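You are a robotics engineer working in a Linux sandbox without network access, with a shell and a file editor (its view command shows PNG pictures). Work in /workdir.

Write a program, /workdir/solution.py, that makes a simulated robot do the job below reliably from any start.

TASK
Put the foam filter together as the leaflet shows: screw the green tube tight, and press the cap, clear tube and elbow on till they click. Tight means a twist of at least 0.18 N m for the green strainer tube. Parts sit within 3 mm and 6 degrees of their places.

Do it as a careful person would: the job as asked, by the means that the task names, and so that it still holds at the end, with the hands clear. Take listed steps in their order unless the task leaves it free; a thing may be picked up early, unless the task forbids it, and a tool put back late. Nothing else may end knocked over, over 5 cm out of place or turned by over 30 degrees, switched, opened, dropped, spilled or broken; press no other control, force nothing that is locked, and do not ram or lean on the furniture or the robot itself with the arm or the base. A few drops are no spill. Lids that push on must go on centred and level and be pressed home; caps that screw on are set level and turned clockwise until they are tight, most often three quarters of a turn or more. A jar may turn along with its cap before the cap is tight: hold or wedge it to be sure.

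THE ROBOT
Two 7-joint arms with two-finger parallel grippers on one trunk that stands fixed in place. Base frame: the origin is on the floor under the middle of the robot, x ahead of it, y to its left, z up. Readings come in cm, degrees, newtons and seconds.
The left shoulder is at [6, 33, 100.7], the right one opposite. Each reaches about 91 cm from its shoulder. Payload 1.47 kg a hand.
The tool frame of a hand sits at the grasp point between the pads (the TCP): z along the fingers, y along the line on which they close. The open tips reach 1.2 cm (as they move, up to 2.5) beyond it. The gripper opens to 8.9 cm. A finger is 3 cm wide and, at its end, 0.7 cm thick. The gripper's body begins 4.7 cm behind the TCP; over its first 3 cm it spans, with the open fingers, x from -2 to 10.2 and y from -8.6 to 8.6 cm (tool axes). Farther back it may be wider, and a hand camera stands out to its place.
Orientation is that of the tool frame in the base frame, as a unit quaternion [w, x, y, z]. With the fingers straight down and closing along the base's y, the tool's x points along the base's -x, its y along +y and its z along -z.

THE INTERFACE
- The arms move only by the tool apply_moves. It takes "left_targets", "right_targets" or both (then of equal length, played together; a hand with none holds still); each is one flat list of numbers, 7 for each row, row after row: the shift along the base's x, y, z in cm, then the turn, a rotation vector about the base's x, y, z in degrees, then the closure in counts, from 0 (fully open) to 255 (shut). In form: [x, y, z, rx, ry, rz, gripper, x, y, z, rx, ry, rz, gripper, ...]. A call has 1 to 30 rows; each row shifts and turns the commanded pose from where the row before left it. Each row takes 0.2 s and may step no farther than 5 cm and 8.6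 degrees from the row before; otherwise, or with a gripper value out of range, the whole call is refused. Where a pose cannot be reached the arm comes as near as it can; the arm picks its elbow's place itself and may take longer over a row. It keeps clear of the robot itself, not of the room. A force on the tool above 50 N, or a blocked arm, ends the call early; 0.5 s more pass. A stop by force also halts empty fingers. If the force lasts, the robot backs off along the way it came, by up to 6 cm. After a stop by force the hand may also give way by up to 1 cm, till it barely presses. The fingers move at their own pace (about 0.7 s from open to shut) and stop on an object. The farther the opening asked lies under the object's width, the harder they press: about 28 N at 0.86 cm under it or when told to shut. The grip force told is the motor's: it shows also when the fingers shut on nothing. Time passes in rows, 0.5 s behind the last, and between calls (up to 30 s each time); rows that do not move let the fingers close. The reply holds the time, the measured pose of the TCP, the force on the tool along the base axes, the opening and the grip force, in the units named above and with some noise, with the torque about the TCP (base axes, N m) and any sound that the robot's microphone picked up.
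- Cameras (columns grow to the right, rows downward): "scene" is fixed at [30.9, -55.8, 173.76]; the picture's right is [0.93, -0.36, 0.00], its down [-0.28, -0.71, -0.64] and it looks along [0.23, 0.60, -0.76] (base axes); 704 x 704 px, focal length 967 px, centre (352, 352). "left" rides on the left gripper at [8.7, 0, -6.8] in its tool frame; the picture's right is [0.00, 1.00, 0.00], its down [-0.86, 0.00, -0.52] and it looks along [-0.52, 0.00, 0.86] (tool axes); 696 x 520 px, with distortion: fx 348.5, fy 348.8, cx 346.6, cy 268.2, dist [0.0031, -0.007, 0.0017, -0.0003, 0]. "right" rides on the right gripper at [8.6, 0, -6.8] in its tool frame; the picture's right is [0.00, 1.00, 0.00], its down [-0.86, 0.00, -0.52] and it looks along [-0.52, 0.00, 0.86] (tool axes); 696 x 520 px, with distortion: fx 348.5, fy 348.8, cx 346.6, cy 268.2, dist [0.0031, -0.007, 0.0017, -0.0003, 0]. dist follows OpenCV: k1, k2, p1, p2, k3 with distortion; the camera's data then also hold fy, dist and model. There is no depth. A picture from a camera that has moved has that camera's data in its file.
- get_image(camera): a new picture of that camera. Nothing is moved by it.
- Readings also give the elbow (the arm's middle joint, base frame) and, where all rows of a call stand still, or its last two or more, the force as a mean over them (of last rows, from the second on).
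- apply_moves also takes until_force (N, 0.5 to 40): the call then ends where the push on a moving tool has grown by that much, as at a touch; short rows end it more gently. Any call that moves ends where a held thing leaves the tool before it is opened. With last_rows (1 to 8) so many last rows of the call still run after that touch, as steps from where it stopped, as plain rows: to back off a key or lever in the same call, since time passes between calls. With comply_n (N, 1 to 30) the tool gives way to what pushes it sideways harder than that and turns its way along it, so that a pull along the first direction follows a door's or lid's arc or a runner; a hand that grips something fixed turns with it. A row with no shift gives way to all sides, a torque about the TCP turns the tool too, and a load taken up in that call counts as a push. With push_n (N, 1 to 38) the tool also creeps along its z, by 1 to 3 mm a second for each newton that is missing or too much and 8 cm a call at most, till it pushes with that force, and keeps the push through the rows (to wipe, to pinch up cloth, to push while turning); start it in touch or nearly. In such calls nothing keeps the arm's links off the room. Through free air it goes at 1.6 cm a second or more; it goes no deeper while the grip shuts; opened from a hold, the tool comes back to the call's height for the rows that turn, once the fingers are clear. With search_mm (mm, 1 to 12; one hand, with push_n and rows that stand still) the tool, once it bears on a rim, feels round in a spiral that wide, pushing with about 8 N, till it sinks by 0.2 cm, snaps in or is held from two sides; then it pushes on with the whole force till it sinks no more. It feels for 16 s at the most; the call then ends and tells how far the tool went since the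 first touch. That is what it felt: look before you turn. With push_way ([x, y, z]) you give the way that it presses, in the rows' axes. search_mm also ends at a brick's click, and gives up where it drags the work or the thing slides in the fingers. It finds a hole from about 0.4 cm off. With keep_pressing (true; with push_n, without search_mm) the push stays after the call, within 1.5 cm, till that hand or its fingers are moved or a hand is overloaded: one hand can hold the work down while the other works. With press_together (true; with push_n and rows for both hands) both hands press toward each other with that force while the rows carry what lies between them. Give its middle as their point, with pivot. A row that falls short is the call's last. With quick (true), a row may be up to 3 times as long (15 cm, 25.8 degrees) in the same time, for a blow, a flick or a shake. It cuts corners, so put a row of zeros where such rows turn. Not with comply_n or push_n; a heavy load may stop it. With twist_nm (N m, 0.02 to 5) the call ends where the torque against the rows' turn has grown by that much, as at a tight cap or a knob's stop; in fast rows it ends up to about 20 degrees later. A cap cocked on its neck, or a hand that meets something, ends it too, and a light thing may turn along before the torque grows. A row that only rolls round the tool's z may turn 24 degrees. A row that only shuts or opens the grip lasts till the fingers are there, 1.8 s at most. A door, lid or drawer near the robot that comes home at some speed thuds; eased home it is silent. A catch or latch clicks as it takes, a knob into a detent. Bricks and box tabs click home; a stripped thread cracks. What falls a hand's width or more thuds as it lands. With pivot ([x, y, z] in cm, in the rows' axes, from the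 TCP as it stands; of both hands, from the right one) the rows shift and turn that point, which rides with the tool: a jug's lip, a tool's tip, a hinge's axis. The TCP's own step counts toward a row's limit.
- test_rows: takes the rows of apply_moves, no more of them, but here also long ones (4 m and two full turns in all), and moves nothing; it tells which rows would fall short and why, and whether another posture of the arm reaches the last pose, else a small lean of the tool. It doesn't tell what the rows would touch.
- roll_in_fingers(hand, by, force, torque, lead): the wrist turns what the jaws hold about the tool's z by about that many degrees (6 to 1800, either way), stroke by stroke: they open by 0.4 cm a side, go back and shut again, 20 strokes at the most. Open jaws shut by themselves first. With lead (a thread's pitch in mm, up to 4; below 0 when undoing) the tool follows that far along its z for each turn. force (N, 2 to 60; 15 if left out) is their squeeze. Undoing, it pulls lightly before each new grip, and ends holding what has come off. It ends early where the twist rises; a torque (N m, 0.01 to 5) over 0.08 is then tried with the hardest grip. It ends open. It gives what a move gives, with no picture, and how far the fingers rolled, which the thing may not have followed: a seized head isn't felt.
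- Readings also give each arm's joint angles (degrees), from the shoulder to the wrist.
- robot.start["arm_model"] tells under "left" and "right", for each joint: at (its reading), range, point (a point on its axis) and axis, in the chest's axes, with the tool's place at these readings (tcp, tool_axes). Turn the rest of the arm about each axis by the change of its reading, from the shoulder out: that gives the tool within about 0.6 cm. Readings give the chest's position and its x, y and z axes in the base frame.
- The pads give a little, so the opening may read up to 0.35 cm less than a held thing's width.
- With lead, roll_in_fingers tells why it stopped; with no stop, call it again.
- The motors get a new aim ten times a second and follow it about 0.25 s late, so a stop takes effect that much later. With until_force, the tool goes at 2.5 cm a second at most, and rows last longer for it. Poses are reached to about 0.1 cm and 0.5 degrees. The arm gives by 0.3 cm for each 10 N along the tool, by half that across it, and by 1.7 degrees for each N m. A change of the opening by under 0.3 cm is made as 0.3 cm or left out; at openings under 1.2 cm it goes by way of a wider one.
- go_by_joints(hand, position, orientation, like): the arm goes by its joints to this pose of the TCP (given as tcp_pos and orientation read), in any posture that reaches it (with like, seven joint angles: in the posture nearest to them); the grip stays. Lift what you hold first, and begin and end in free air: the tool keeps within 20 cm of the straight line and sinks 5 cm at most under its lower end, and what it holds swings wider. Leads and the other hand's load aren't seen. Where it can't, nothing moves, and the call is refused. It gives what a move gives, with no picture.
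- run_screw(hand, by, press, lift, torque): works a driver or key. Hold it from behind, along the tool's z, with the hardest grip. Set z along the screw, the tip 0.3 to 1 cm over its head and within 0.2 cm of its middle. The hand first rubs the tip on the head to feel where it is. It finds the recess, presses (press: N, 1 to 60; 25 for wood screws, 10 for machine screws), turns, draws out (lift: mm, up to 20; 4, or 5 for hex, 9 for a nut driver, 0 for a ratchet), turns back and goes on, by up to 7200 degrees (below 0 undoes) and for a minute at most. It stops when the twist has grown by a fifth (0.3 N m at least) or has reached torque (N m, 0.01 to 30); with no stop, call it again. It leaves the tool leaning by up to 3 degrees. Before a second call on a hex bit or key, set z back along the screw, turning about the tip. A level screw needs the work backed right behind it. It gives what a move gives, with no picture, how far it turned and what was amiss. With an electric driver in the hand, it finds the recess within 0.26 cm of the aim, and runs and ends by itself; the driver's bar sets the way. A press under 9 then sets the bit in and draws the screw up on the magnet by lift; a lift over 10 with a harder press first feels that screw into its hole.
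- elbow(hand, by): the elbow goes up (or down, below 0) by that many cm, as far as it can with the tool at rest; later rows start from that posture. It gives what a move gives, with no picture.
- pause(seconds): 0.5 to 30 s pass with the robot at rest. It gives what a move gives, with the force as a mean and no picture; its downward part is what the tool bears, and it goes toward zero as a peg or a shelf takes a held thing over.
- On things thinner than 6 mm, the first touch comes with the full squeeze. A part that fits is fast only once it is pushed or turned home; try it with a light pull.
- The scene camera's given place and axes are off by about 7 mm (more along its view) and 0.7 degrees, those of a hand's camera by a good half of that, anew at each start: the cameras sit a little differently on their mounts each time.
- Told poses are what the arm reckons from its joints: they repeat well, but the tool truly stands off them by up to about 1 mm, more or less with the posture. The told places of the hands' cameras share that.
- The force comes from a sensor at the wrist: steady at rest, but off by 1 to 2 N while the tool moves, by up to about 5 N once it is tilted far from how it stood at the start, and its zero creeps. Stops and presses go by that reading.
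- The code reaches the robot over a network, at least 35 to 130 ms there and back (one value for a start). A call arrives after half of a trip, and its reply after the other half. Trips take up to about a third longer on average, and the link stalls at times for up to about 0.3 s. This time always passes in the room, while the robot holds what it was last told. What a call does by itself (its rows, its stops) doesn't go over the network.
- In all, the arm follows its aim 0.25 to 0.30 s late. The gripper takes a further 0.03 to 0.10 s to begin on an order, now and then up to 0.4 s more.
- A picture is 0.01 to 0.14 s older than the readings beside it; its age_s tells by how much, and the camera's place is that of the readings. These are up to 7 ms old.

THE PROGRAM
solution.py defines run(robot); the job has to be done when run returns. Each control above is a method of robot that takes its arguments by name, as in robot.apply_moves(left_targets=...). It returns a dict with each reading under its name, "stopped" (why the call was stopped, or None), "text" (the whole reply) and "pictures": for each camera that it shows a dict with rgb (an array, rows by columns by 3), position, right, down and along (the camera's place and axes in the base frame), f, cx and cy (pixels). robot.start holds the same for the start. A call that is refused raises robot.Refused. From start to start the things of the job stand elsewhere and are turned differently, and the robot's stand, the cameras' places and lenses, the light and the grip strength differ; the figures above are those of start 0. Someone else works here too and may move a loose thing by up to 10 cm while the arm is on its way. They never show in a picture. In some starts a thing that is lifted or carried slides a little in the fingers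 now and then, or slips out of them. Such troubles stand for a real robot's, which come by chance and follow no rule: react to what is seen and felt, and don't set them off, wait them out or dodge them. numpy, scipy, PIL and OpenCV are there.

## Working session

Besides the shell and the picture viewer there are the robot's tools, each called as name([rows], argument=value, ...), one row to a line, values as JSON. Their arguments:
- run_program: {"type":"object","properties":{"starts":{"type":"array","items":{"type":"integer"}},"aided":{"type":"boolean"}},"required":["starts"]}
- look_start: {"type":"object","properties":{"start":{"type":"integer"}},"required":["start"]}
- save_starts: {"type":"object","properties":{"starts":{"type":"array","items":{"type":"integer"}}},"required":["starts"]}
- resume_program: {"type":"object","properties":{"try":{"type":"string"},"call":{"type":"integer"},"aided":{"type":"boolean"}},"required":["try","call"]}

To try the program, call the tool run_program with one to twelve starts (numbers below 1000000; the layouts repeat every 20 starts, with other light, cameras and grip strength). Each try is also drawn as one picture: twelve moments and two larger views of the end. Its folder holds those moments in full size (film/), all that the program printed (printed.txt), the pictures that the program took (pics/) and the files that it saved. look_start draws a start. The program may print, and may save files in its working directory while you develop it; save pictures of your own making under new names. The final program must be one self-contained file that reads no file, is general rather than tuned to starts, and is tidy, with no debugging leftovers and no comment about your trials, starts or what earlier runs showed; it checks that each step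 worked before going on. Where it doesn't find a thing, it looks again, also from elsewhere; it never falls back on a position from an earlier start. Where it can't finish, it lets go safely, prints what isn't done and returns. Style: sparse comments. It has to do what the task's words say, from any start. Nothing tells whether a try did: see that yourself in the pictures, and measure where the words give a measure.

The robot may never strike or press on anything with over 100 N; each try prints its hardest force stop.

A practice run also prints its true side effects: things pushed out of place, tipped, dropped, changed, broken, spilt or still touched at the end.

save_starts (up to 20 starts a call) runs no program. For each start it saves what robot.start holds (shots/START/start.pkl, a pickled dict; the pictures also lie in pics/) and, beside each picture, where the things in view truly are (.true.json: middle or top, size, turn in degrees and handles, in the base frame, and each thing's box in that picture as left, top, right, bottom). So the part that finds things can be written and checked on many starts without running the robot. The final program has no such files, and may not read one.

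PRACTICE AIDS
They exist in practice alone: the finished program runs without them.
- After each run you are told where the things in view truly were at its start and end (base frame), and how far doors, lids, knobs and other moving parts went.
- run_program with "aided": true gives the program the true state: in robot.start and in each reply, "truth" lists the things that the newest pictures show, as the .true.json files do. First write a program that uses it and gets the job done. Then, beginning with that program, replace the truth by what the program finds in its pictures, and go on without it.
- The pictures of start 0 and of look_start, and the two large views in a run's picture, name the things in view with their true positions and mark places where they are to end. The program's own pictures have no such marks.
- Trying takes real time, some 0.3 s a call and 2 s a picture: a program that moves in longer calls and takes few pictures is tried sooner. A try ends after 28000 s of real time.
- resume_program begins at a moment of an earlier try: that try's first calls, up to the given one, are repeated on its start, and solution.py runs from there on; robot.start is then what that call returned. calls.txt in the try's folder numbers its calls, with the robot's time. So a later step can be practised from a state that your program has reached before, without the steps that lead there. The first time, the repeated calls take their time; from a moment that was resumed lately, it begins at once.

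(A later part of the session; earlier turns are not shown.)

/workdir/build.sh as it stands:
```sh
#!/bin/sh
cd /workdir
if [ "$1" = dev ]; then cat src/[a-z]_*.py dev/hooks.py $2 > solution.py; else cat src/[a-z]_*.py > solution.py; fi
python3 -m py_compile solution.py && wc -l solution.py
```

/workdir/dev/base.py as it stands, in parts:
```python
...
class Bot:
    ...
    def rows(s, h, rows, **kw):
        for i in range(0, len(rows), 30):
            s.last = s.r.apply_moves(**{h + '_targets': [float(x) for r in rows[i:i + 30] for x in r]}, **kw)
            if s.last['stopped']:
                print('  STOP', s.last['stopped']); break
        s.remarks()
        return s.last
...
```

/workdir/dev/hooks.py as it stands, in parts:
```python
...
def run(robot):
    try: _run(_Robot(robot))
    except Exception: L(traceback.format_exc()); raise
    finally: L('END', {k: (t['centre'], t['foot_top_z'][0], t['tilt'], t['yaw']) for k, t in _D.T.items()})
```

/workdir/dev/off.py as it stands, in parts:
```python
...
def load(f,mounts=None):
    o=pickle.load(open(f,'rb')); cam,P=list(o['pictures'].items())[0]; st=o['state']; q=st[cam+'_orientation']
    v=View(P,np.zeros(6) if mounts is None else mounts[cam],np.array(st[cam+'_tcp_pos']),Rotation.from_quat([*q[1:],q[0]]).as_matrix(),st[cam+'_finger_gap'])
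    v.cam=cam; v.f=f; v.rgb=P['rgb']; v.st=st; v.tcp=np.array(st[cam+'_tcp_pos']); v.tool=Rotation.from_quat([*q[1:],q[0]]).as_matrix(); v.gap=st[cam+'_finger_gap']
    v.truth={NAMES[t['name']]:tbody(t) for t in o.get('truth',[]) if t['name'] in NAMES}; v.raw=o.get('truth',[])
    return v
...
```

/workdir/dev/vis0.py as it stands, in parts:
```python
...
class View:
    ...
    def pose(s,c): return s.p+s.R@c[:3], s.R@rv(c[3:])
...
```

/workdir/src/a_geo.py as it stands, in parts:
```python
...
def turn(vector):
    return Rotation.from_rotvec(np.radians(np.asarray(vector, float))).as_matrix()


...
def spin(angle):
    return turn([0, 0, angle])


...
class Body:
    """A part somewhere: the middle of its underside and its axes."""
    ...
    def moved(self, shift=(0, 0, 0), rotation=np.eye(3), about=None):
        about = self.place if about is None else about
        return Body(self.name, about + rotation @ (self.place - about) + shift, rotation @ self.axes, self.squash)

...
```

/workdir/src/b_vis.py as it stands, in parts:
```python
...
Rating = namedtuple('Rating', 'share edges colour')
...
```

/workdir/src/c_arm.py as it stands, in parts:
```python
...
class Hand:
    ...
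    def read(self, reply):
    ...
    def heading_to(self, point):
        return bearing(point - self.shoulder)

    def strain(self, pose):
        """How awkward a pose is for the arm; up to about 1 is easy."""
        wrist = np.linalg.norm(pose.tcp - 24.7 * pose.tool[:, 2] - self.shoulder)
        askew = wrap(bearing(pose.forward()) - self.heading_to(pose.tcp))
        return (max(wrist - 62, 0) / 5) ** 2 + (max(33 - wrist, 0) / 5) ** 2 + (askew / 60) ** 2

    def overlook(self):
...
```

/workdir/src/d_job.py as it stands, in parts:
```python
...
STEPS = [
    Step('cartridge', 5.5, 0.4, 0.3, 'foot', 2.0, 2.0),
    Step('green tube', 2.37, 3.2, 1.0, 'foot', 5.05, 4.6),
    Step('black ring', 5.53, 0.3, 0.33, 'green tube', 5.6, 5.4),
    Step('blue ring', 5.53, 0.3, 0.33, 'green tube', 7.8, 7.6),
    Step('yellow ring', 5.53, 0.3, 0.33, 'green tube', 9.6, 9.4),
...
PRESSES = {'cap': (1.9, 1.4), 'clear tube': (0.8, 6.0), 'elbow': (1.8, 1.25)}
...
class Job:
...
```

```bash
cd /workdir && wc -l src/* dev/hooks.py && cat > dev/mock.py <<'E'
# kinematic mock with stubbed vision: catches python errors and shows the plans
import sys,glob,json,pickle
exec(''.join(open(f).read() for f in sorted(glob.glob('/workdir/src/[a-z]_*.py'))))
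N={'weighted filter foot':'foot','ceramic bead cartridge':'cartridge','coarse black foam ring':'black ring','medium blue foam ring':'blue ring','fine yellow foam ring':'yellow ring','blue air stone':'air stone','green strainer tube':'green tube','black filter cap':'cap','clear lift tube':'clear tube','black outlet elbow':'elbow'}
class Fake:
    Refused=Exception
    def __init__(s,n):
        s.start=pickle.load(open(f'/workdir/shots/{n}/start.pkl','rb')); s.o={k:v for k,v in s.start.items() if k not in('pictures','arm_model')}; s.o['text']=''; s.rows=0; s.calls=0; s.pics=0; s.turn=0; s.n=0
    def apply_moves(s,left_targets=None,right_targets=None,**kw):
        h='left' if left_targets else 'right'; rows=np.reshape(left_targets or right_targets,(-1,7)); s.rows+=len(rows); s.calls+=1
        assert len(rows)<=30 and np.linalg.norm(rows[:,:3],axis=1).max()<=5 and np.linalg.norm(rows[:,3:6],axis=1).max()<=8.6
        R=Rotation.from_quat(np.roll(s.o[h+'_orientation'],-1)).as_matrix()
        for r in rows: R=turn(r[3:6])@R
        s.o[h+'_tcp_pos']=s.o[h+'_tcp_pos']+rows[:,:3].sum(0); s.o[h+'_orientation']=np.roll(Rotation.from_matrix(R).as_quat(),1)
        g=8.9*(1-rows[-1,6]/255); s.o[h+'_finger_gap']=max(g,cur[0].width-.1); s.o['stopped']=None; s.o[h+'_moment']=[0,0,-.2*s.n*0+0]
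        if 'twist_nm' in kw:
            s.turn-=rows[:,5].sum()
            if s.turn>1220: s.o['stopped']='twist'
        if s.turn>1220 and -1.5<rows[0,5]<-.5: s.o[h+'_moment']=[0,0,.3]
        s.n+=1; s.o['text']='heard: snap' if s.n%5==0 else ''
        return dict(s.o)
    def go_by_joints(s,hand,position,orientation,like):
        s.o[hand+'_tcp_pos']=np.array(position); s.o[hand+'_orientation']=orientation; s.o[hand+'_joint angles']=like; return dict(s.o)
    def test_rows(s,**kw): return {}
good=Rating(1,1,1); cur=[STEPS[0]]
def best_match(views,seeds,*a,**k): return (T[seeds[0].name] if len(seeds)>3 else seeds[0]).moved(),good
def sweep(views,poses,*a,**k): return T[poses[0].name].moved(),good
def scan(*a,**k): return 1,np.zeros(3)
def refine(*a,**k): pass
def rate(*a,**k): return good
nb=[0]
def nipple_bearing(v,c):
    return nb[0]
def V(s):
    s.robot.pics+=1; v=type('V',(),{})(); v.eye=s.pose.tcp; return v
Hand.view=V; Job.calibrate=lambda *a:None
def wrapm(name,f):
    g=getattr(Job,name)
    def w(s,*a,**k): r=g(s,*a,**k); f(s,a,r); return r
    setattr(Job,name,w)
out=[]
_fit=Job.fit
def fit(s,step): cur[0]=step; out.append('| '+step.name[:5]); _fit(s,step)
Job.fit=fit
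wrapm('plan',lambda s,a,r:out.append('%s%d/%d/%d'%(r[0].side[0],r[1],r[2],r[3])))
wrapm('sweep_round',lambda s,a,r:out.append('S%s%d:%d..%d'%(r[0].side[0],*r[1:])))
wrapm('press',lambda s,a,r:out.append('P'))
wrapm('stance',lambda s,a,r:out.append('%s%d'%(r[0].side[0],r[2])) if cur[0].name in PRESSES else 0)
wrapm('turn_cap',lambda s,a,r:nb.__setitem__(0,nb[0]+a[1]))
for n in map(int,sys.argv[1:]):
    T={}
    for f in glob.glob(f'/workdir/shots/{n}/pics/*.true.json'):
        for t in json.load(open(f))['things']:
            if t['name'] in N: k=N[t['name']]; T[k]=Body(k,np.array([*t['centre'][:2],t['foot_top_z'][0]])-(k=='elbow')*np.array([.7,0,0]),spin(t['yaw']*(k=='elbow')))
    out.clear(); nb[0]=-70; r=Fake(n); run(r); print(n,' '.join(out),'time',r.rows*.2+r.calls*.7,'pics',r.pics)
E
time python3 dev/mock.py 0 2 9 14 16
```

```text
  180 src/a_geo.py
  299 src/b_vis.py
  165 src/c_arm.py
  505 src/d_job.py
   88 dev/hooks.py
 1237 total
The filter is put together.
0 | cartr l9/40/-12 | green l-30/40/-12 Sl40:-62..37 | black l0/40/-12 | blue  l11/40/-12 | yello l0/40/-12 | air s l-36/40/-12 | cap l-36/40/-12 l40 l2/40/-12 Sl40:-62..37 l40 l40 P l40 | clear r12/50/38 l40 l40 P l40 | elbow l2/40/-12 l40 l40 P l40 time 518.0 pics 79
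The filter is put together.
2 | cartr l0/40/-25 | green r11/40/24 Sr40:-15..64 | black l-10/40/-25 | blue  l0/40/-25 | yello l-8/40/-25 | air s r7/40/24 | cap r13/40/24 r40 r-1/40/24 Sr40:-15..64 r40 r40 P r40 | clear r1/40/24 r40 r40 P r40 | elbow r-1/40/24 r40 r40 P r40 time 551.3000000000001 pics 79
The filter is put together.
9 | cartr l-10/40/-38 | green r4/40/25 Sr40:-24..75 | black l-25/40/-38 | blue  r51/40/25 | yello l-19/40/-38 | air s r-1/30/25 | cap l-57/40/-38 l40 r-3/20/25 Sl40:-88..11 l40 l40 P l40 | clear r-8/40/25 r40 r40 P r40 | elbow r-3/20/25 r40 r40 P r40 time 532.5 pics 79
The filter is put together.
14 | cartr r52/40/32 | green l-51/40/-39 Sl40:-89..10 | black r53/40/32 | blue  r59/40/32 | yello l-21/40/-39 | air s l-57/40/-39 | cap l-59/40/-39 l40 r-1/10/32 Sl40:-89..10 l40 l40 P l40 | clear r-4/30/32 r40 r40 P r40 | elbow r-1/10/32 r40 r40 P r40 time 531.5 pics 79
The filter is put together.
16 | cartr r54/40/38 | green l-47/40/-31 Sl40:-81..18 | black r57/40/38 | blue  r61/40/38 | yello r49/40/38 | air s l-54/40/-31 | cap l-55/40/-31 l40 r2/10/38 Sl40:-81..18 l40 l40 P l40 | clear l-53/40/-31 l40 l40 P l40 | elbow r2/10/38 r40 r40 P r40 time 536.9 pics 79
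real	0m9.417s
user	0m9.435s
sys	0m0.053s
```

```bash
cd /workdir && python3 - <<'E'
s=open('src/c_arm.py').read()
s=s.replace('''        return (max(wrist - 62, 0) / 5) ** 2 + (max(33 - wrist, 0) / 5) ** 2 + (askew / 60) ** 2
''','''        across = -np.sign(self.shoulder[1]) * self.heading_to(pose.tcp)
        excess = np.maximum([(wrist - 62) / 5, (32 - wrist) / 5, (across - 36) / 8, abs(askew) / 60], 0)
        return excess @ excess
''')
open('src/c_arm.py','w').write(s)
E
python3 dev/mock.py 9 14 16 18 | grep -v filter; ./build.sh dev
```

```text
9 | cartr l-10/40/-38 | green r4/40/25 Sr40:-24..75 | black l-25/40/-38 | blue  l-15/30/-38 | yello l-19/40/-38 | air s r-21/40/25 | cap r5/20/25 r40 r-3/20/25 Sr40:-24..75 r40 r40 P r40 | clear r-8/40/25 r40 r40 P r40 | elbow r-3/20/25 r40 r40 P r40 time 517.2 pics 79
14 | cartr l10/40/-39 | green r19/40/32 Sr40:-17..82 | black l-27/20/-39 | blue  l-13/10/-39 | yello l-21/40/-39 | air s r3/20/32 | cap r13/10/32 r40 r-1/10/32 Sr40:-17..82 r40 r40 P r40 | clear r-24/40/32 r40 r40 P r40 | elbow r-1/10/32 r40 r40 P r40 time 524.5 pics 79
16 | cartr l-12/40/-31 | green r18/40/38 Sr40:-11..88 | black l-17/10/-31 | blue  l0/10/-31 | yello l-14/40/-31 | air s r13/20/38 | cap r23/10/38 r40 r2/10/38 Sr40:-11..88 r40 r40 P r40 | clear r-5/40/38 r40 r40 P r40 | elbow r2/10/38 r40 r40 P r40 time 528.3000000000001 pics 79
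18 | cartr l7/40/-24 | green r20/40/42 Sl40:-74..25 | black l-4/20/-24 | blue  l10/20/-24 | yello l-4/40/-24 | air s r16/20/42 | cap r26/20/42 l40 r-2/10/42 Sl40:-74..25 l40 l40 P l40 | clear r26/40/42 l40 l40 P l40 | elbow r-2/10/42 l40 r40 P l40 time 559.8 pics 79
1239 solution.py
```

run_program(starts=[0,13,14], aided=true)

```text
start 0: the program ran to its end; ended at 642 s after 414 calls; force stops 0; side effects: none; picture: runs/011_start0/film.png
truly, at the start (base frame, cm): weighted filter foot middle [70.4, 18.5, 77.9], turned 20.0 degrees; ceramic bead cartridge middle [70.1, 44.1, 76.7], turned -88.0 degrees; coarse black foam ring middle [60.1, 33.2, 76.5], turned -88.0 degrees; medium blue foam ring middle [59.7, 43.6, 76.3], turned -88.0 degrees; fine yellow foam ring middle [70.5, 33.7, 76.2], turned -88.0 degrees; blue air stone middle [66.8, -12.1, 76.9], turned -88.0 degrees; green strainer tube middle [72.1, -6.4, 79.1], turned -88.0 degrees; black filter cap middle [60.6, -6.8, 76.6], turned -88.0 degrees; clear lift tube middle [72.6, -17.9, 78.4], turned -88.0 degrees; black outlet elbow middle [61.8, -18.3, 77.2], turned 2.0 degrees
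truly, at the end (base frame, cm): weighted filter foot middle [70.5, 18.8, 77.9], turned 11.0 degrees; ceramic bead cartridge middle [70.6, 18.8, 78.3], turned -119.0 degrees; coarse black foam ring middle [70.5, 18.8, 81.5], turned -100.0 degrees; medium blue foam ring middle [70.5, 18.8, 83.5], turned -113.0 degrees; fine yellow foam ring middle [70.5, 18.9, 85.2], turned -101.0 degrees; black filter cap middle [70.5, 18.8, 87.3], turned 34.0 degrees; clear lift tube middle [70.5, 18.8, 90.5], turned -61.0 degrees; black outlet elbow middle [71.1, 19.2, 94.3], turned 34.0 degrees; foam tray middle [65.1, 38.7, 75.6], turned -88.0 degrees; fittings tray middle [66.3, -12.1, 75.7], turned -88.0 degrees
truly, parts that move: tare key slides from 0 (shut) to 2 (open) mm: -0 at the start, -0 to -0 on the way, -0 at the end; tape roll turns from 0 (shut) to 360 (open) degrees: 0 at the start, 0 to 0 on the way, 0 at the end; right near flap turns from 90 (shut) to 0 (open) degrees: 0.1 at the start, 0.1 to 0.1 on the way, 0.1 at the end; on/off key slides from 0 (shut) to 2 (open) mm: -0 at the start, -0 to -0 on the way, -0 at the end
The filter is put together.

start 13: the program ran to its end; ended at 642 s after 444 calls; force stops 0; side effects: filter spout is still touched; picture: runs/011_start13/film.png
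truly, at the start (base frame, cm): weighted filter foot middle [64.7, -1.7, 77.9], turned -117.0 degrees; ceramic bead cartridge middle [65.9, 28.4, 76.7], turned -84.0 degrees; coarse black foam ring middle [56.6, 17.0, 76.5], turned -84.0 degrees; medium blue foam ring middle [55.5, 27.4, 76.3], turned -84.0 degrees; fine yellow foam ring middle [66.9, 18.1, 76.2], turned -84.0 degrees; blue air stone middle [56.2, -25.2, 76.9], turned -87.0 degrees; green strainer tube middle [61.4, -19.5, 79.1], turned -87.0 degrees; black filter cap middle [49.9, -20.0, 76.6], turned -87.0 degrees; clear lift tube middle [61.9, -30.9, 78.4], turned -87.0 degrees; black outlet elbow middle [51.2, -31.4, 77.2], turned 3.0 degrees; foam tray middle [61.2, 22.7, 75.6], turned -84.0 degrees; fittings tray middle [55.7, -25.2, 75.7], turned -87.0 degrees
truly, at the end (base frame, cm): weighted filter foot middle [64.8, -1.5, 77.9], turned -123.0 degrees; ceramic bead cartridge middle [64.8, -1.6, 78.3], turned -117.0 degrees; coarse black foam ring middle [64.8, -1.5, 81.5], turned -98.0 degrees; medium blue foam ring middle [64.8, -1.6, 83.5], turned -108.0 degrees; fine yellow foam ring middle [64.8, -1.6, 85.2], turned -102.0 degrees; blue air stone middle [64.8, -1.5, 84.7], turned -76.0 degrees; green strainer tube middle [64.8, -1.5, 83.3], turned -87.0 degrees; black filter cap middle [64.8, -1.5, 87.3], turned 27.0 degrees; clear lift tube middle [64.8, -1.5, 90.5], turned -61.0 degrees; black outlet elbow middle [52.2, -33.0, 105.1], turned 0.0 degrees; fittings tray middle [55.7, -25.2, 75.7], turned -87.0 degrees; foam tray middle [61.4, 22.1, 75.6], turned -85.0 degrees; tare key middle [74.4, -41.5, 77.7], slid to -0.0 (shut 0.0, open 0.2); on/off key middle [75.3, -38.7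, 77.7], slid to -0.0 (shut 0.0, open 0.2); right near flap middle [87.0, 48.6, 95.0], turned to 0.1 degrees (shut 90.0, open 0.0); digital scale middle [82.1, -38.5, 76.9], turned -109.0 degrees
truly, parts that move: right near flap turns from 90 (shut) to 0 (open) degrees: 0.1 at the start, 0.1 to 0.1 on the way, 0.1 at the end; box near wall turns from 0 (shut) to 90 (open) degrees: -0 at the start, -0 to -0 on the way, -0 at the end; right lower flap turns from 90 (shut) to 0 (open) degrees: 0 at the start, 0 to 0 on the way, 0 at the end; tare key slides from 0 (shut) to 2 (open) mm: -0 at the start, -0 to -0 on the way, -0 at the end; on/off key slides from 0 (shut) to 2 (open) mm: -0 at the start, -0 to -0 on the way, -0 at the end; tape roll turns from 0 (shut) to 360 (open) degrees: 0 at the start, 0 to 0 on the way, 0 at the end
Not done: the elbow does not go on

start 14: the program ran to its end; ended at 65 s after 27 calls; force stops 0; side effects: none; picture: runs/011_start14/film.png
truly, at the start (base frame, cm): weighted filter foot middle [50.4, -4.2, 77.9], turned 125.0 degrees; ceramic bead cartridge middle [51.0, 25.5, 76.7], turned -87.0 degrees; coarse black foam ring middle [41.2, 14.5, 76.5], turned -87.0 degrees; medium blue foam ring middle [40.7, 24.9, 76.3], turned -87.0 degrees; fine yellow foam ring middle [51.6, 15.1, 76.2], turned -87.0 degrees; blue air stone middle [46.5, -30.4, 76.9], turned -91.0 degrees; green strainer tube middle [52.1, -25.0, 79.1], turned -91.0 degrees; black filter cap middle [40.6, -24.8, 76.6], turned -91.0 degrees; clear lift tube middle [51.9, -36.5, 78.4], turned -91.0 degrees; black outlet elbow middle [41.1, -36.3, 77.2], turned -1.0 degrees; fittings tray middle [46.0, -30.4, 75.7], turned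 -91.0 degrees; foam tray middle [46.1, 20.0, 75.6], turned -87.0 degrees; on/off key middle [65.3, -43.7, 77.7], slid to -0.0 (shut 0.0, open 0.2); tare key middle [64.4, -46.5, 77.7], slid to -0.0 (shut 0.0, open 0.2); foam filter leaflet middle [73.9, 6.7, 88.3], turned -90.0 degrees; digital scale middle [72.1, -43.5, 76.9], turned -109.0 degrees
truly, at the end (base frame, cm): weighted filter foot middle [50.4, -4.2, 77.9], turned 125.0 degrees; ceramic bead cartridge middle [51.0, 25.5, 76.7], turned -87.0 degrees; coarse black foam ring middle [41.2, 14.5, 76.5], turned -87.0 degrees; medium blue foam ring middle [40.7, 24.9, 76.3], turned -87.0 degrees; fine yellow foam ring middle [51.6, 15.1, 76.2], turned -87.0 degrees; blue air stone middle [46.5, -30.4, 76.9], turned -91.0 degrees; green strainer tube middle [52.1, -25.0, 79.1], turned -91.0 degrees; black filter cap middle [40.6, -24.8, 76.6], turned -91.0 degrees; clear lift tube middle [51.9, -36.5, 78.4], turned -91.0 degrees; black outlet elbow middle [41.1, -36.3, 77.2], turned -1.0 degrees; right near flap middle [77.0, 43.6, 95.0], turned to 0.1 degrees (shut 90.0, open 0.0); fittings tray middle [46.0, -30.4, 75.7], turned -91.0 degrees; box near wall middle [76.9, 50.8, 95.0], turned to -0.0 degrees (shut 0.0, open 90.0); on/off key middle [65.3, -43.7, 77.7], slid to -0.0 (shut 0.0, open 0.2); tape strip middle [72.8, 33.3, 80.1], turned -79.0 degrees; twisted tape scrap middle [61.5, 41.8, 75.3], turned -112.0 degrees
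truly, parts that move: on/off key slides from 0 (shut) to 2 (open) mm: -0 at the start, -0 to -0 on the way, -0 at the end; tare key slides from 0 (shut) to 2 (open) mm: -0 at the start, -0 to -0 on the way, -0 at the end; right near flap turns from 90 (shut) to 0 (open) degrees: 0.1 at the start, 0.1 to 0.1 on the way, 0.1 at the end; box near wall turns from 0 (shut) to 90 (open) degrees: -0 at the start, -0 to -0 on the way, -0 at the end; right lower flap turns from 90 (shut) to 0 (open) degrees: 0 at the start, 0 to 0 on the way, 0 at the end; tape roll turns from 0 (shut) to 360 (open) degrees: 0 at the start, 0 to 0 on the way, 0 at the end
Not done: the cap is nowhere to be seen
```

```bash
cd /workdir; cat runs/011_start14/log.txt | cut -c1-330 | head -70
```

```text
    0 c0  survey ()
    4 c1   untwist () -> None [ 22.2 -26.3 -19.3 134.  -13.6  44.5  10.1] 
    8 c2   untwist () -> None [ 22.3 -26.3 -19.4 134.1 -14.1  44.5  10.4] 
    8 c4   match (v1) (<foot [50.98 -4.44 74.68] t0.0 ERR [ 0.58 -0.24 -0.32] T0> R[0.76 0.77 0.97])
    8 c4   match (v2) (<foot [50.18 -4.57 74.48] t0.0 ERR [-0.22 -0.37 -0.52] T0> R[1.   0.74 0.94])
    8 c4   match (v1) (<black ring [45.82 60.69 75.39] t0.0 ERR [ 4.62 46.19 -0.01] T0> R[1.   0.25 0.85])
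    8 c4   match (v2) (<black ring [ 40.66 -25.22  75.26] t0.0 ERR [ -0.54 -39.72  -0.14] T0> R[1.   0.39 0.99])
    8 c4   match (v1) (<blue ring [41.54 24.69 75.11] t0.0 ERR [ 0.84 -0.21 -0.29] T0> R[1.   0.87 0.99])
    8 c4   match (v2) (<blue ring [ 47.43 -29.05  75.41] t0.0 ERR [  6.73 -53.95   0.01] T0> R[1.   0.11 0.13])
    8 c4   match (v1) (<yellow ring [52.27 14.75 74.83] t0.0 ERR [ 0.67 -0.35 -0.57] T0> R[1.   0.86 0.99])
    8 c4   match (v2) (<yellow ring [66.4  -7.23 75.35] t0.0 ERR [ 14.8  -22.33  -0.05] T0> R[1.   0.22 0.09])
    8 c4   match (v1) (<cartridge [51.78 25.24 75.38] t0.0 ERR [ 0.78 -0.26 -0.02] T0> R[1.   0.54 0.99])
    8 c4   match (v2) (<cartridge [ 62.01 -25.28  75.56] t0.0 ERR [ 11.01 -50.78   0.16] T0> R[1.   0.36 0.99])
    8 c4   match (v1) (<green tube [75.42 18.27 75.34] t0.0 ERR [23.32 43.27 -0.06] T0> R[1.   0.13 0.12])
    8 c4   match (v2) (<green tube [ 51.87 -25.34  75.04] t0.0 ERR [-0.23 -0.34 -0.36] T0> R[1.   0.83 0.99])
    8 c4   match (v1) (<air stone [77.71 19.54 75.38] t0.0 ERR [31.21 49.94 -0.02] T0> R[1.   0.35 0.82])
    8 c4   match (v2) (<air stone [ 46.32 -30.68  75.3 ] t0.0 ERR [-0.18 -0.28 -0.1 ] T0> R[1.   0.7  0.74])
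    8 c4   match (v1) (<cap [45.85 60.47 75.37] t0.0 ERR [ 5.25 85.27 -0.03] T0 H-91.0> R[1.   0.22 0.91])
    8 c4   match (v2) (<cap [ 40.55 -36.98  75.28] t0.0 ERR [ -0.05 -12.18  -0.12] T0 H-91.0> R[1.   0.34 0.79])
    8 c4   match (v1) (<elbow [52.13 57.97 75.36] t0.0 h-89 ERR [11.73 94.26 -0.04] T0 H-1.0> R[1.   0.33 0.99])
    8 c4   match (v2) (<elbow [ 40.26 -36.5   75.33] t0.0 h0 ERR [-0.14 -0.21 -0.07] T0 H-1.0> R[1.   0.62 0.99])
   32 c8    match (v1) (<blue ring [41.38 24.6  74.67] t0.0 ERR [ 0.68 -0.3  -0.73] T0> R[1.   0.9  0.99])
   32 c8    match (v1) (<yellow ring [52.25 14.66 74.64] t0.0 ERR [ 0.65 -0.44 -0.76] T0> R[1.   0.86 0.99])
   32 c8    match (v1) (<cartridge [51.78 25.24 75.38] t0.0 ERR [ 0.78 -0.26 -0.02] T0> R[1.   0.54 0.99])
   32 c8    match (v3) (<blue ring [41.29 24.85 74.61] t0.0 ERR [ 0.59 -0.05 -0.79] T0> R[0.93 0.71 0.86])
   32 c8    match (v3) (<yellow ring [52.07 15.   74.51] t0.0 ERR [ 0.47 -0.1  -0.89] T0> R[1.   0.83 0.99])
   32 c8    match (v3) (<cartridge [51.63 25.4  74.85] t0.0 ERR [ 0.63 -0.1  -0.55] T0> R[1.   0.52 0.99])
   32 c8    match (v4) (<blue ring [40.75 24.15 74.77] t0.0 ERR [ 0.05 -0.75 -0.63] T0> R[0.92 0.86 0.98])
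   32 c8    match (v4) (<yellow ring [51.67 14.24 74.86] t0.0 ERR [ 0.07 -0.86 -0.54] T0> R[1.   0.83 0.99])
   32 c8    match (v4) (<cartridge [51.1  24.57 75.4 ] t0.0 ERR [ 0.1  -0.93 -0.  ] T0> R[1.   0.68 0.99])
   32 c8   calibrate (left (v1 v3 v4)) -> None [-0.18  0.51 -0.67 -0.52 -0.3  -0.19] <foot [50.98 -4.44 75.  ] t0.0 ERR [ 0.58 -0.24  0.  ] T0> <black ring [ 40.66 -25.22  75.26] t0.0 ERR [ -0.54 -39.72  -0.14] T0> <blue ring [40.54 24.95 75.4 ] t0.0 ERR [-0.16  0.05 -0.  ] T0> <yellow ring [51.5 15.1 75.4] t0.0 ERR [-0.1 -0.  -
   40 c13    match (v2) (<foot [50.19 -4.63 74.56] t0.0 ERR [-0.21 -0.43 -0.44] T0> R[1.   0.73 0.93])
   40 c13    match (v2) (<black ring [ 40.58 -25.21  75.06] t0.0 ERR [ -0.62 -39.71  -0.34] T0> R[1.   0.39 0.99])
   40 c13    match (v2) (<green tube [ 51.85 -25.29  74.82] t0.0 ERR [-0.25 -0.29 -0.58] T0> R[1.   0.83 0.99])
   40 c13    match (v2) (<air stone [ 46.3  -30.67  75.21] t0.0 ERR [-0.2  -0.27 -0.19] T0> R[1.   0.7  0.74])
   40 c13    match (v2) (<elbow [ 40.24 -36.51  75.27] t0.0 h-0 ERR [-0.16 -0.22 -0.13] T0 H-1.0> R[1.   0.62 0.99])
   40 c13    match (v5) (<foot [49.95 -4.21 74.42] t0.0 ERR [-0.45 -0.01 -0.58] T0> R[0.89 0.76 0.94])
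   40 c13    match (v5) (<black ring [ 40.5  -24.87  74.85] t0.0 ERR [ -0.7  -39.37  -0.55] T0> R[1.   0.44 0.9 ])
   40 c13    match (v5) (<green tube [ 51.66 -25.03  74.78] t0.0 ERR [-0.44 -0.03 -0.62] T0> R[1.   0.8  0.99])
   40 c13    match (v5) (<air stone [ 46.08 -30.43  75.06] t0.0 ERR [-0.42 -0.03 -0.34] T0> R[1.   0.79 0.92])
   40 c13    match (v5) (<elbow [ 40.   -36.29  75.07] t0.0 h-0 ERR [-0.4   0.   -0.33] T0 H-1.0> R[1.   0.58 0.99])
   40 c13    match (v6) (<black ring [ 40.98 -25.23  75.16] t0.0 ERR [ -0.22 -39.73  -0.24] T0> R[1.   0.45 0.94])
   40 c13    match (v6) (<green tube [ 52.27 -25.27  74.64] t0.0 ERR [ 0.17 -0.27 -0.76] T0> R[1.   0.76 0.99])
   40 c13    match (v6) (<air stone [ 46.56 -30.66  75.09] t0.0 ERR [ 0.06 -0.26 -0.31] T0> R[1.   0.73 0.93])
   40 c13    match (v6) (<elbow [ 40.51 -36.52  74.89] t0.0 h-0 ERR [ 0.11 -0.23 -0.51] T0 H-1.0> R[1.   0.69 0.99])
   40 c13   calibrate (right (v2 v5 v6)) -> None [-0.24 -0.09 -0.7   0.23 -0.05 -0.14] <foot [50.39 -4.17 75.  ] t0.0 ERR [-0.01  0.03  0.  ] T0> <black ring [ 40.89 -24.89  75.4 ] t0.0 ERR [ -0.31 -39.39  -0.  ] T0> <blue ring [40.54 24.95 75.4 ] t0.0 ERR [-0.16  0.05 -0.  ] T0> <yellow ring [51.5 15.1 75.4] t0.0 ERR [-0.1 -0. 
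   40 c13   match (v2 v5 v6) (<clear tube [ 51.88 -36.49  75.4 ] t0.0 ERR [-0.02  0.01 -0.  ] T0> R[1.   0.44 0.99])
   40 c13   seek (cap)
   48 c17    match (v7 v8) (<cap [ 67.29 -37.82  75.3 ] t0.0 ERR [ 26.69 -13.02  -0.1 ] T0 H-91.0> R[1.   0.24 0.55])
   54 c21    match (v9 v10) (<cap [41.78 14.49 75.47] t0.0 ERR [ 1.18 39.29  0.07] T0 H-91.0> R[0.89 0.28 0.98])
   62 c26    match (v11 v12) (<cap [40.81 14.98 75.25] t0.0 ERR [ 0.21 39.78 -0.15] T0 H-91.0> R[1.   0.27 0.98])
   62 c26    TROUBLE in seek the cap is nowhere to be seen
   62 c26   TROUBLE in survey the cap is nowhere to be seen
   65 c27  END {'foot': ([50.4, -4.2, 77.9], 75.0, 0, 125.0), 'cartridge': ([51.0, 25.5, 76.7], 75.4, 0, -87.0), 'black ring': ([41.2, 14.5, 76.5], 75.4, 0, -87.0), 'blue ring': ([40.7, 24.9, 76.3], 75.4, 0, -87.0), 'yellow ring': ([51.6, 15.1, 76.2], 75.4, 0, -87.0), 'air stone': ([46.5, -30.4, 76.9], 75.4, 0, -91.0), 'green tu
```

```bash
cd /workdir && grep -v '  \. ' runs/011_start0/log.txt | grep -v "grip (\|stance\|TEXT stopped" | cut -c1-170 | sed -n '30,190p'
```

```text
   31 c8    match (v3) (<cartridge [70.25 43.9  75.76] t0.0 ERR [ 0.15 -0.2   0.36] T0> R[1.   0.67 0.97])
   31 c8    match (v4) (<foot [70.28 18.13 74.7 ] t0.0 ERR [-0.12 -0.37 -0.3 ] T0> R[0.99 0.79 0.97])
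   31 c8    match (v4) (<black ring [59.93 32.92 75.08] t0.0 ERR [-0.17 -0.28 -0.32] T0> R[1.   0.74 0.99])
   31 c8    match (v4) (<blue ring [59.45 43.33 75.13] t0.0 ERR [-0.25 -0.27 -0.27] T0> R[1.   0.86 0.99])
   31 c8    match (v4) (<yellow ring [70.36 33.39 75.08] t0.0 ERR [-0.14 -0.31 -0.32] T0> R[1.   0.85 0.99])
   31 c8    match (v4) (<cartridge [69.67 43.77 75.64] t0.0 ERR [-0.43 -0.33  0.24] T0> R[1.   0.61 0.94])
   31 c8   calibrate (left (v1 v3 v4)) -> None [-0.45 -0.07 -0.27 -0.31  0.24  0.27] <foot [70.27 18.52 75.  ] t0.0 ERR [-0.13  0.02  0.  ] T0> <black ring [60.03 33.3  7
   40 c13    match (v2) (<green tube [71.79 -6.63 74.35] t0.0 ERR [-0.31 -0.23 -1.05] T0> R[1.   0.69 0.99])
   40 c13    match (v2) (<air stone [ 66.34 -12.67  75.09] t0.0 ERR [-0.46 -0.57 -0.31] T0> R[1.   0.7  0.96])
   40 c13    match (v2) (<cap [60.26 -7.2  74.6 ] t0.0 ERR [-0.34 -0.4  -0.8 ] T0 H-88.0> R[1.   0.65 0.98])
   40 c13    match (v2) (<elbow [ 60.68 -18.75  74.91] t0.0 h2 ERR [-0.42 -0.42 -0.49] T0 H2.0> R[1.   0.6  0.99])
   40 c13    match (v5) (<green tube [71.68 -6.55 74.48] t0.0 ERR [-0.42 -0.15 -0.92] T0> R[1.   0.85 0.99])
   40 c13    match (v5) (<air stone [ 66.46 -12.26  74.95] t0.0 ERR [-0.34 -0.16 -0.45] T0> R[1.   0.77 0.98])
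   40 c13    match (v5) (<cap [60.18 -7.01 74.6 ] t0.0 ERR [-0.42 -0.21 -0.8 ] T0 H-88.0> R[1.   0.65 0.98])
   40 c13    match (v5) (<elbow [ 60.77 -18.44  74.87] t0.0 h3 ERR [-0.33 -0.11 -0.53] T0 H2.0> R[1.   0.57 0.99])
   40 c13    match (v6) (<green tube [72.36 -6.4  74.39] t0.0 ERR [ 0.26  0.   -1.01] T0> R[1.   0.75 0.99])
   40 c13    match (v6) (<air stone [ 66.99 -12.15  74.92] t0.0 ERR [ 0.19 -0.05 -0.48] T0> R[1.   0.73 0.98])
   40 c13    match (v6) (<cap [60.85 -6.91 74.56] t0.0 ERR [ 0.25 -0.11 -0.84] T0 H-88.0> R[1.   0.66 0.98])
   40 c13    match (v6) (<elbow [ 61.33 -18.35  74.68] t0.0 h3 ERR [ 0.23 -0.02 -0.72] T0 H2.0> R[1.   0.7  0.99])
   40 c13   calibrate (right (v2 v5 v6)) -> None [-0.25  0.1  -0.96  0.31 -0.05  0.25] <foot [70.27 18.52 75.  ] t0.0 ERR [-0.13  0.02  0.  ] T0> <black ring [60.03 33.3 
   40 c13   match (v2 v5 v6) (<clear tube [ 72.5  -17.91  75.4 ] t0.0 ERR [-0.1  -0.01 -0.  ] T0> R[1.   0.48 0.99])
   40 c13  fit (cartridge)
   40 c13   pick (cartridge)
   40 c13    plan  -> (left 9.88 40 -12.69)  
   48 c18    match (v7 v8) (<cartridge [70.05 44.12 75.51] t0.0 ERR [-0.05  0.02  0.11] T0> R[1.   0.63 0.85])
   52 c20    lower (78.54) -> 0.05  
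   57 c24    match (v9) (<cartridge [69.89 44.11 77.98] t0.3 ERR [-0.21 -0.09 -0.62] T0> R[0.88 0.39 0.59])
   57 c24   pick  -> left  
   57 c24   put_on (left cartridge)
   60 c26    match (v10) (<cartridge [64.09 19.93 84.1 ] t0.6 ERR [-0.11  0.03  0.  ] T0> R[0.84 0.82 0.49])
   60 c26    find_stack  -> True (<foot [70.34 18.56 75.  ] t0.0 ERR [-0.06  0.06  0.  ] T0>) 
   62 c28    match (v11) (<cartridge [70.36 18.56 82.45] t0.8 ERR [-0.14  0.06 -0.05] T0> R[0.85 0.71 0.5 ])
   68 c32    lower (79.94) -> 2.37  
   71 c35    match (v12) (<cartridge [64.   19.93 83.48] t1.2 ERR [-0.1   0.03 -0.02] T0> R[0.84 0.8  0.51])
   71 c35    find_stack  -> True (<foot [70.37 18.53 75.  ] t0.0 ERR [-0.03  0.03  0.  ] T0>) 
   73 c37    match (v13) (<cartridge [70.38 18.57 82.54] t1.3 ERR [-0.12  0.07  0.04] T1> R[0.84 0.7  0.52])
   81 c41    lower (79.87) -> 0.24  
   84 c43   inspect (cartridge)
   86 c47    find_stack  -> True (<foot [70.43 18.52 75.  ] t0.0 ERR [-0.07  0.02  0.  ] T0>) 
   86 c47    match (v14 v15) (<cartridge [70.52 18.51 76.77] t0.8 ERR [ 0.02  0.01 -0.23] T0> R[1.   0.56 0.81])
   86 c47   inspect  -> (<cartridge [70.52 18.51 76.77] t0.8 ERR [ 0.02  0.01 -0.23] T0> (v14 v15))  
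   86 c47  fit (green tube)
   86 c47   pick (green tube)
   86 c47    plan  -> (left -30.81 40 -12.67)  
   90 c51    match (v16 v17) (<green tube [72.09 -6.35 75.37] t0.0 ERR [-0.01  0.05 -0.03] T0> R[1.   0.9  0.99])
   95 c53    lower (81.45) -> 0.02  
  100 c57    match (v18) (<green tube [72.08 -6.39 78.61] t0.1 ERR [-0.02  0.11  0.01] T0> R[0.61 0.93 0.99])
  100 c57   pick  -> left  
  100 c57   put_on (left green tube)
  103 c59    match (v19) (<green tube [64.11 19.95 83.57] t0.3 ERR [-0.09  0.05  0.07] T0> R[0.61 0.77 0.99])
  103 c59    find_stack  -> True (<foot [70.45 18.51 75.  ] t0.0 ERR [-0.05  0.01  0.  ] T0>) 
  104 c61    match (v20) (<green tube [70.45 18.55 82.48] t0.4 ERR [-0.05  0.05  0.08] T0> R[0.62 0.83 0.99])
  110 c65    lower (85.77) -> 0.28  
  113 c67   inspect (green tube)
  116 c71    find_stack  -> True (<foot [70.49 18.54 75.  ] t0.0 ERR [-0.01  0.04  0.  ] T0>) 
  116 c71    match (v21 v22) (<green tube [70.47 18.56 80.15] t0.2 ERR [-0.03  0.06  0.15] T0> R[1.   0.84 0.99])
  116 c71   inspect  -> (<green tube [70.47 18.56 80.15] t0.2 ERR [-0.03  0.06  0.15] T0> (v21 v22))  
  116 c71   screw (green tube)
  116 c71    sweep_round  -> (left 40 -62.64 37.36)  
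  122 c73    lower (85.87) -> -0.10  
  289 c158   inspect (green tube)
  291 c160    !! MOVED foot [70.5, 18.5, 77.9] [70.6, 18.8, 77.9] [75.0, 80.8] tilt 0 yaw 20.0 11.0
  292 c162    find_stack  -> True (<foot [70.51 18.8  75.  ] t0.0 ERR [-0.09 -0.    0.  ] T0>) 
  292 c162    match (v23 v24) (<green tube [70.51 18.81 79.59] t0.1 ERR [-0.09  0.01 -0.01] T0> R[1.   0.86 0.99])
  292 c162   inspect  -> (<green tube [70.51 18.81 79.59] t0.1 ERR [-0.09  0.01 -0.01] T0> (v23 v24))  
  292 c162  fit (black ring)
  292 c162   pick (black ring)
  292 c162    plan  -> (left 0.32 40 -12.42)  
  297 c166    match (v25 v26) (<black ring [60.06 33.24 75.43] t0.0 ERR [-0.04  0.04  0.03] T0> R[1.   0.57 0.99])
  301 c168    lower (78.36) -> 0.03  
  305 c172    match (v27) (<black ring [60.02 33.35 78.44] t0.2 ERR [-0.08  0.05 -0.16] T0> R[0.9  0.65 0.99])
  305 c172   pick  -> left  
  305 c172   put_on (left black ring)
  308 c174    match (v28) (<black ring [64.16 20.18 89.89] t0.9 ERR [-0.14  0.08 -0.01] T1> R[0.9  0.66 0.99])
  308 c174    find_stack  -> True (<green tube [70.46 18.84 79.6 ] t0.0 ERR [-0.14  0.04  0.  ] T0>) 
  310 c176    match (v29) (<black ring [70.44 18.82 88.72] t1.0 ERR [-0.06  0.12  0.02] T1> R[0.9  0.63 0.99])
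  318 c180    lower (83.43) -> -0.08  
  322 c182   inspect (black ring)
  328 c184     untwist () -> None [ 23.1 -26.4 -20.1 133.9 -14.3  44.7  10.6] 
  332 c188    find_stack  -> True (<green tube [70.51 18.89 79.6 ] t0.0 ERR [-0.09  0.09  0.  ] T0>) 
  332 c188    match (v30 v31) (<black ring [70.48 18.88 80.42] t1.6 ERR [-0.02  0.08  0.02] T0> R[1.   0.73 0.88])
  332 c188   inspect  -> (<black ring [70.48 18.88 80.42] t1.6 ERR [-0.02  0.08  0.02] T0> (v30 v31))  
  332 c188  fit (blue ring)
  332 c188   pick (blue ring)
  332 c188    plan  -> (left 11.30 40 -12.34)  
  336 c192    match (v32 v33) (<blue ring [59.67 43.7  75.43] t0.0 ERR [-0.03  0.1   0.03] T0> R[1.   0.82 0.99])
  340 c194    lower (78.36) -> 0.04  
  344 c198    match (v34) (<blue ring [59.66 43.76 78.63] t0.5 ERR [-0.04  0.06  0.03] T0> R[0.9  0.8  0.99])
  344 c198   pick  -> left  
  344 c198   put_on (left blue ring)
  347 c200    match (v35) (<blue ring [64.14 20.31 89.8 ] t0.2 ERR [-0.06  0.11  0.  ] T0> R[0.9  0.79 0.99])
  347 c200    find_stack  -> True (<green tube [70.54 18.87 79.6 ] t0.0 ERR [-0.06  0.07  0.  ] T0>) 
  349 c202    match (v36) (<blue ring [70.33 18.99 88.34] t9.7 ERR [-0.27  0.29 -0.26] T0> R[0.91 0.45 0.99])
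  357 c206    lower (85.80) -> 0.05  
  360 c208   inspect (blue ring)
  364 c212    find_stack  -> True (<green tube [70.53 18.86 79.6 ] t0.0 ERR [-0.07  0.06  0.  ] T0>) 
  364 c212    match (v37 v38) (<blue ring [70.58 18.88 82.65] t1.0 ERR [-0.02  0.08  0.05] T0> R[1.   0.84 0.97])
  364 c212   inspect  -> (<blue ring [70.58 18.88 82.65] t1.0 ERR [-0.02  0.08  0.05] T0> (v37 v38))  
  364 c212  fit (yellow ring)
  364 c212   pick (yellow ring)
  364 c212    plan  -> (left 0.65 40 -12.36)  
  368 c216    match (v39 v40) (<yellow ring [70.47 33.75 75.5 ] t0.0 ERR [-0.03  0.05  0.1 ] T0> R[1.   0.8  0.99])
  372 c218    lower (78.43) -> 0.04  
  376 c222    match (v41) (<yellow ring [70.5  33.77 78.5 ] t0.6 ERR [-0.1   0.07 -0.  ] T0> R[0.92 0.79 0.99])
  376 c222   pick  -> left  
  376 c222   put_on (left yellow ring)
  379 c224    match (v42) (<yellow ring [64.16 20.27 89.79] t0.1 ERR [-0.04  0.07 -0.01] T0> R[0.92 0.72 0.99])
  379 c224    find_stack  -> True (<green tube [70.5  18.83 79.6 ] t0.0 ERR [-0.1   0.03  0.  ] T0>) 
  381 c226    match (v43) (<yellow ring [70.46 18.82 88.75] t0.6 ERR [-0.04  0.12 -0.05] T0> R[0.92 0.76 0.99])
  388 c232    lower (87.55) -> 1.15  
  392 c235    match (v44) (<yellow ring [64.01 20.24 90.43] t13.7 ERR [-0.19  0.14  0.93] T13> R[0.93 0.58 0.99])
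  392 c235    find_stack  -> True (<green tube [70.51 18.82 79.6 ] t0.0 ERR [0.01 0.02 0.  ] T0>) 
  393 c237    match (v45) (<yellow ring [70.49 18.87 88.65] t0.9 ERR [-0.01  0.07  0.35] T1> R[0.93 0.61 0.99])
  399 c240    lower (86.78) -> 0.08  
  402 c242   inspect (yellow ring)
  406 c246    find_stack  -> True (<green tube [70.47 18.83 79.6 ] t0.0 ERR [-0.03  0.03  0.  ] T0>) 
  406 c246    match (v46 v47) (<yellow ring [70.51 18.85 84.52] t0.6 ERR [-0.09  0.05  0.12] T0> R[1.   0.82 0.99])
  406 c246   inspect  -> (<yellow ring [70.51 18.85 84.52] t0.6 ERR [-0.09  0.05  0.12] T0> (v46 v47))  
  406 c246  fit (air stone)
  406 c246   pick (air stone)
  406 c246    plan  -> (left -36.57 40 -12.40)  
  410 c250    match (v48 v49) (<air stone [ 66.81 -12.06  75.48] t0.0 ERR [0.01 0.04 0.08] T0> R[1.   0.78 0.98])
  414 c252    lower (79.96) -> 0.07  
  419 c256    match (v50) (<air stone [ 66.78 -12.04  78.46] t0.4 ERR [-0.12  0.06 -0.14] T1> R[0.61 0.79 0.98])
  419 c256   pick  -> left  
  419 c256   put_on (left air stone)
  422 c258    match (v51) (<air stone [63.37 20.38 88.88] t10.6 ERR [-0.83  0.18 -1.02] T1> R[0.71 0.57 0.98])
  422 c258    find_stack  -> True (<green tube [70.54 18.82 79.6 ] t0.0 ERR [0.04 0.02 0.  ] T0>) 
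  424 c260    match (v52) (<air stone [71.38 18.61 87.99] t10.5 ERR [ 0.48 -0.19 -1.71] T11> R[0.72 0.54 0.98])
  429 c263    lower (92.09) -> -0.07  
  432 c265   inspect (air stone)
  435 c269    find_stack  -> True (<green tube [70.49 18.81 79.6 ] t0.0 ERR [-0.01  0.01  0.  ] T0>) 
  435 c269    match (v53 v54) (<air stone [70.57 18.81 84.14] t0.6 ERR [0.17 0.11 0.94] T0> R[1.   0.6  0.78])
  435 c269   inspect  -> (<air stone [70.57 18.81 84.14] t0.6 ERR [0.17 0.11 0.94] T0> (v53 v54))  
  435 c269  fit (cap)
  435 c269   pick (cap)
  435 c269    plan  -> (left -36.12 40 -12.41)  
  440 c273    match (v55 v56) (<cap [60.6  -6.77 75.5 ] t0.0 ERR [0.   0.03 0.1 ] T0 H-88.0> R[1.   0.76 0.98])
  444 c275    lower (78.55) -> -0.07  
  449 c279    match (v57) (<cap [60.51 -6.77 78.67] t4.8 ERR [-0.09  0.13  0.07] T0 H-88.0> R[0.88 0.67 0.98])
  449 c279   pick  -> left  
  449 c279   put_on (left cap)
  452 c281    match (v58) (<cap [64.16 20.14 89.25] t1.0 ERR [-0.04 -0.06 -0.15] T5 H-64.0> R[0.92 0.53 0.98])
  452 c281    find_stack  -> True (<green tube [70.52 18.93 79.6 ] t0.0 ERR [0.02 0.13 0.  ] T0>) 
  454 c283    match (v59) (<cap [70.73 18.98 88.97] t7.9 ERR [0.13 0.08 0.07] T5 H-64.0> R[0.9  0.67 0.98])
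  458 c286    lower (89.36) -> 0.12  
  461 c288   inspect (cap)
  465 c292    find_stack  -> True (<green tube [70.5  18.88 79.6 ] t0.0 ERR [-0.    0.08  0.  ] T0>) 
  465 c292    match (v60 v61) (<cap [70.49 18.89 86.34] t0.8 ERR [-0.01  0.09  0.14] T0 H-67.0> R[1.   0.63 0.98])
  465 c292   inspect  -> (<cap [70.49 18.89 86.34] t0.8 ERR [-0.01  0.09  0.14] T0 H-67.0> (v60 v61))  
  465 c292   plan  -> (right 2.03 50 38.81)  
  465 c292   nipple_bearing  -> 292.00  
  465 c292   turn_cap (cap 106.81)
  465 c292    sweep_round  -> (left 40 -62.35 37.65)  
  469 c294    lower (89.25) -> -0.01  
  486 c303   inspect (cap)
  489 c307    find_stack  -> True (<green tube [70.52 18.86 79.6 ] t0.0 ERR [0.02 0.06 0.  ] T0>) 
  489 c307    match (v62 v63) (<cap [70.49 18.85 86.36] t0.3 ERR [-0.01  0.05  0.16] T0 H39.0> R[1.   0.69 0.98])
  489 c307   inspect  -> (<cap [70.49 18.85 86.36] t0.3 ERR [-0.01  0.05  0.16] T0 H39.0> (v62 v63))  
  489 c307   nipple_bearing  -> 36.00  
  489 c307   press (cap <cap [70.49 18.85 86.36] t0.3 ERR [-0.01  0.05  0.16] T0 H39.0>)
```

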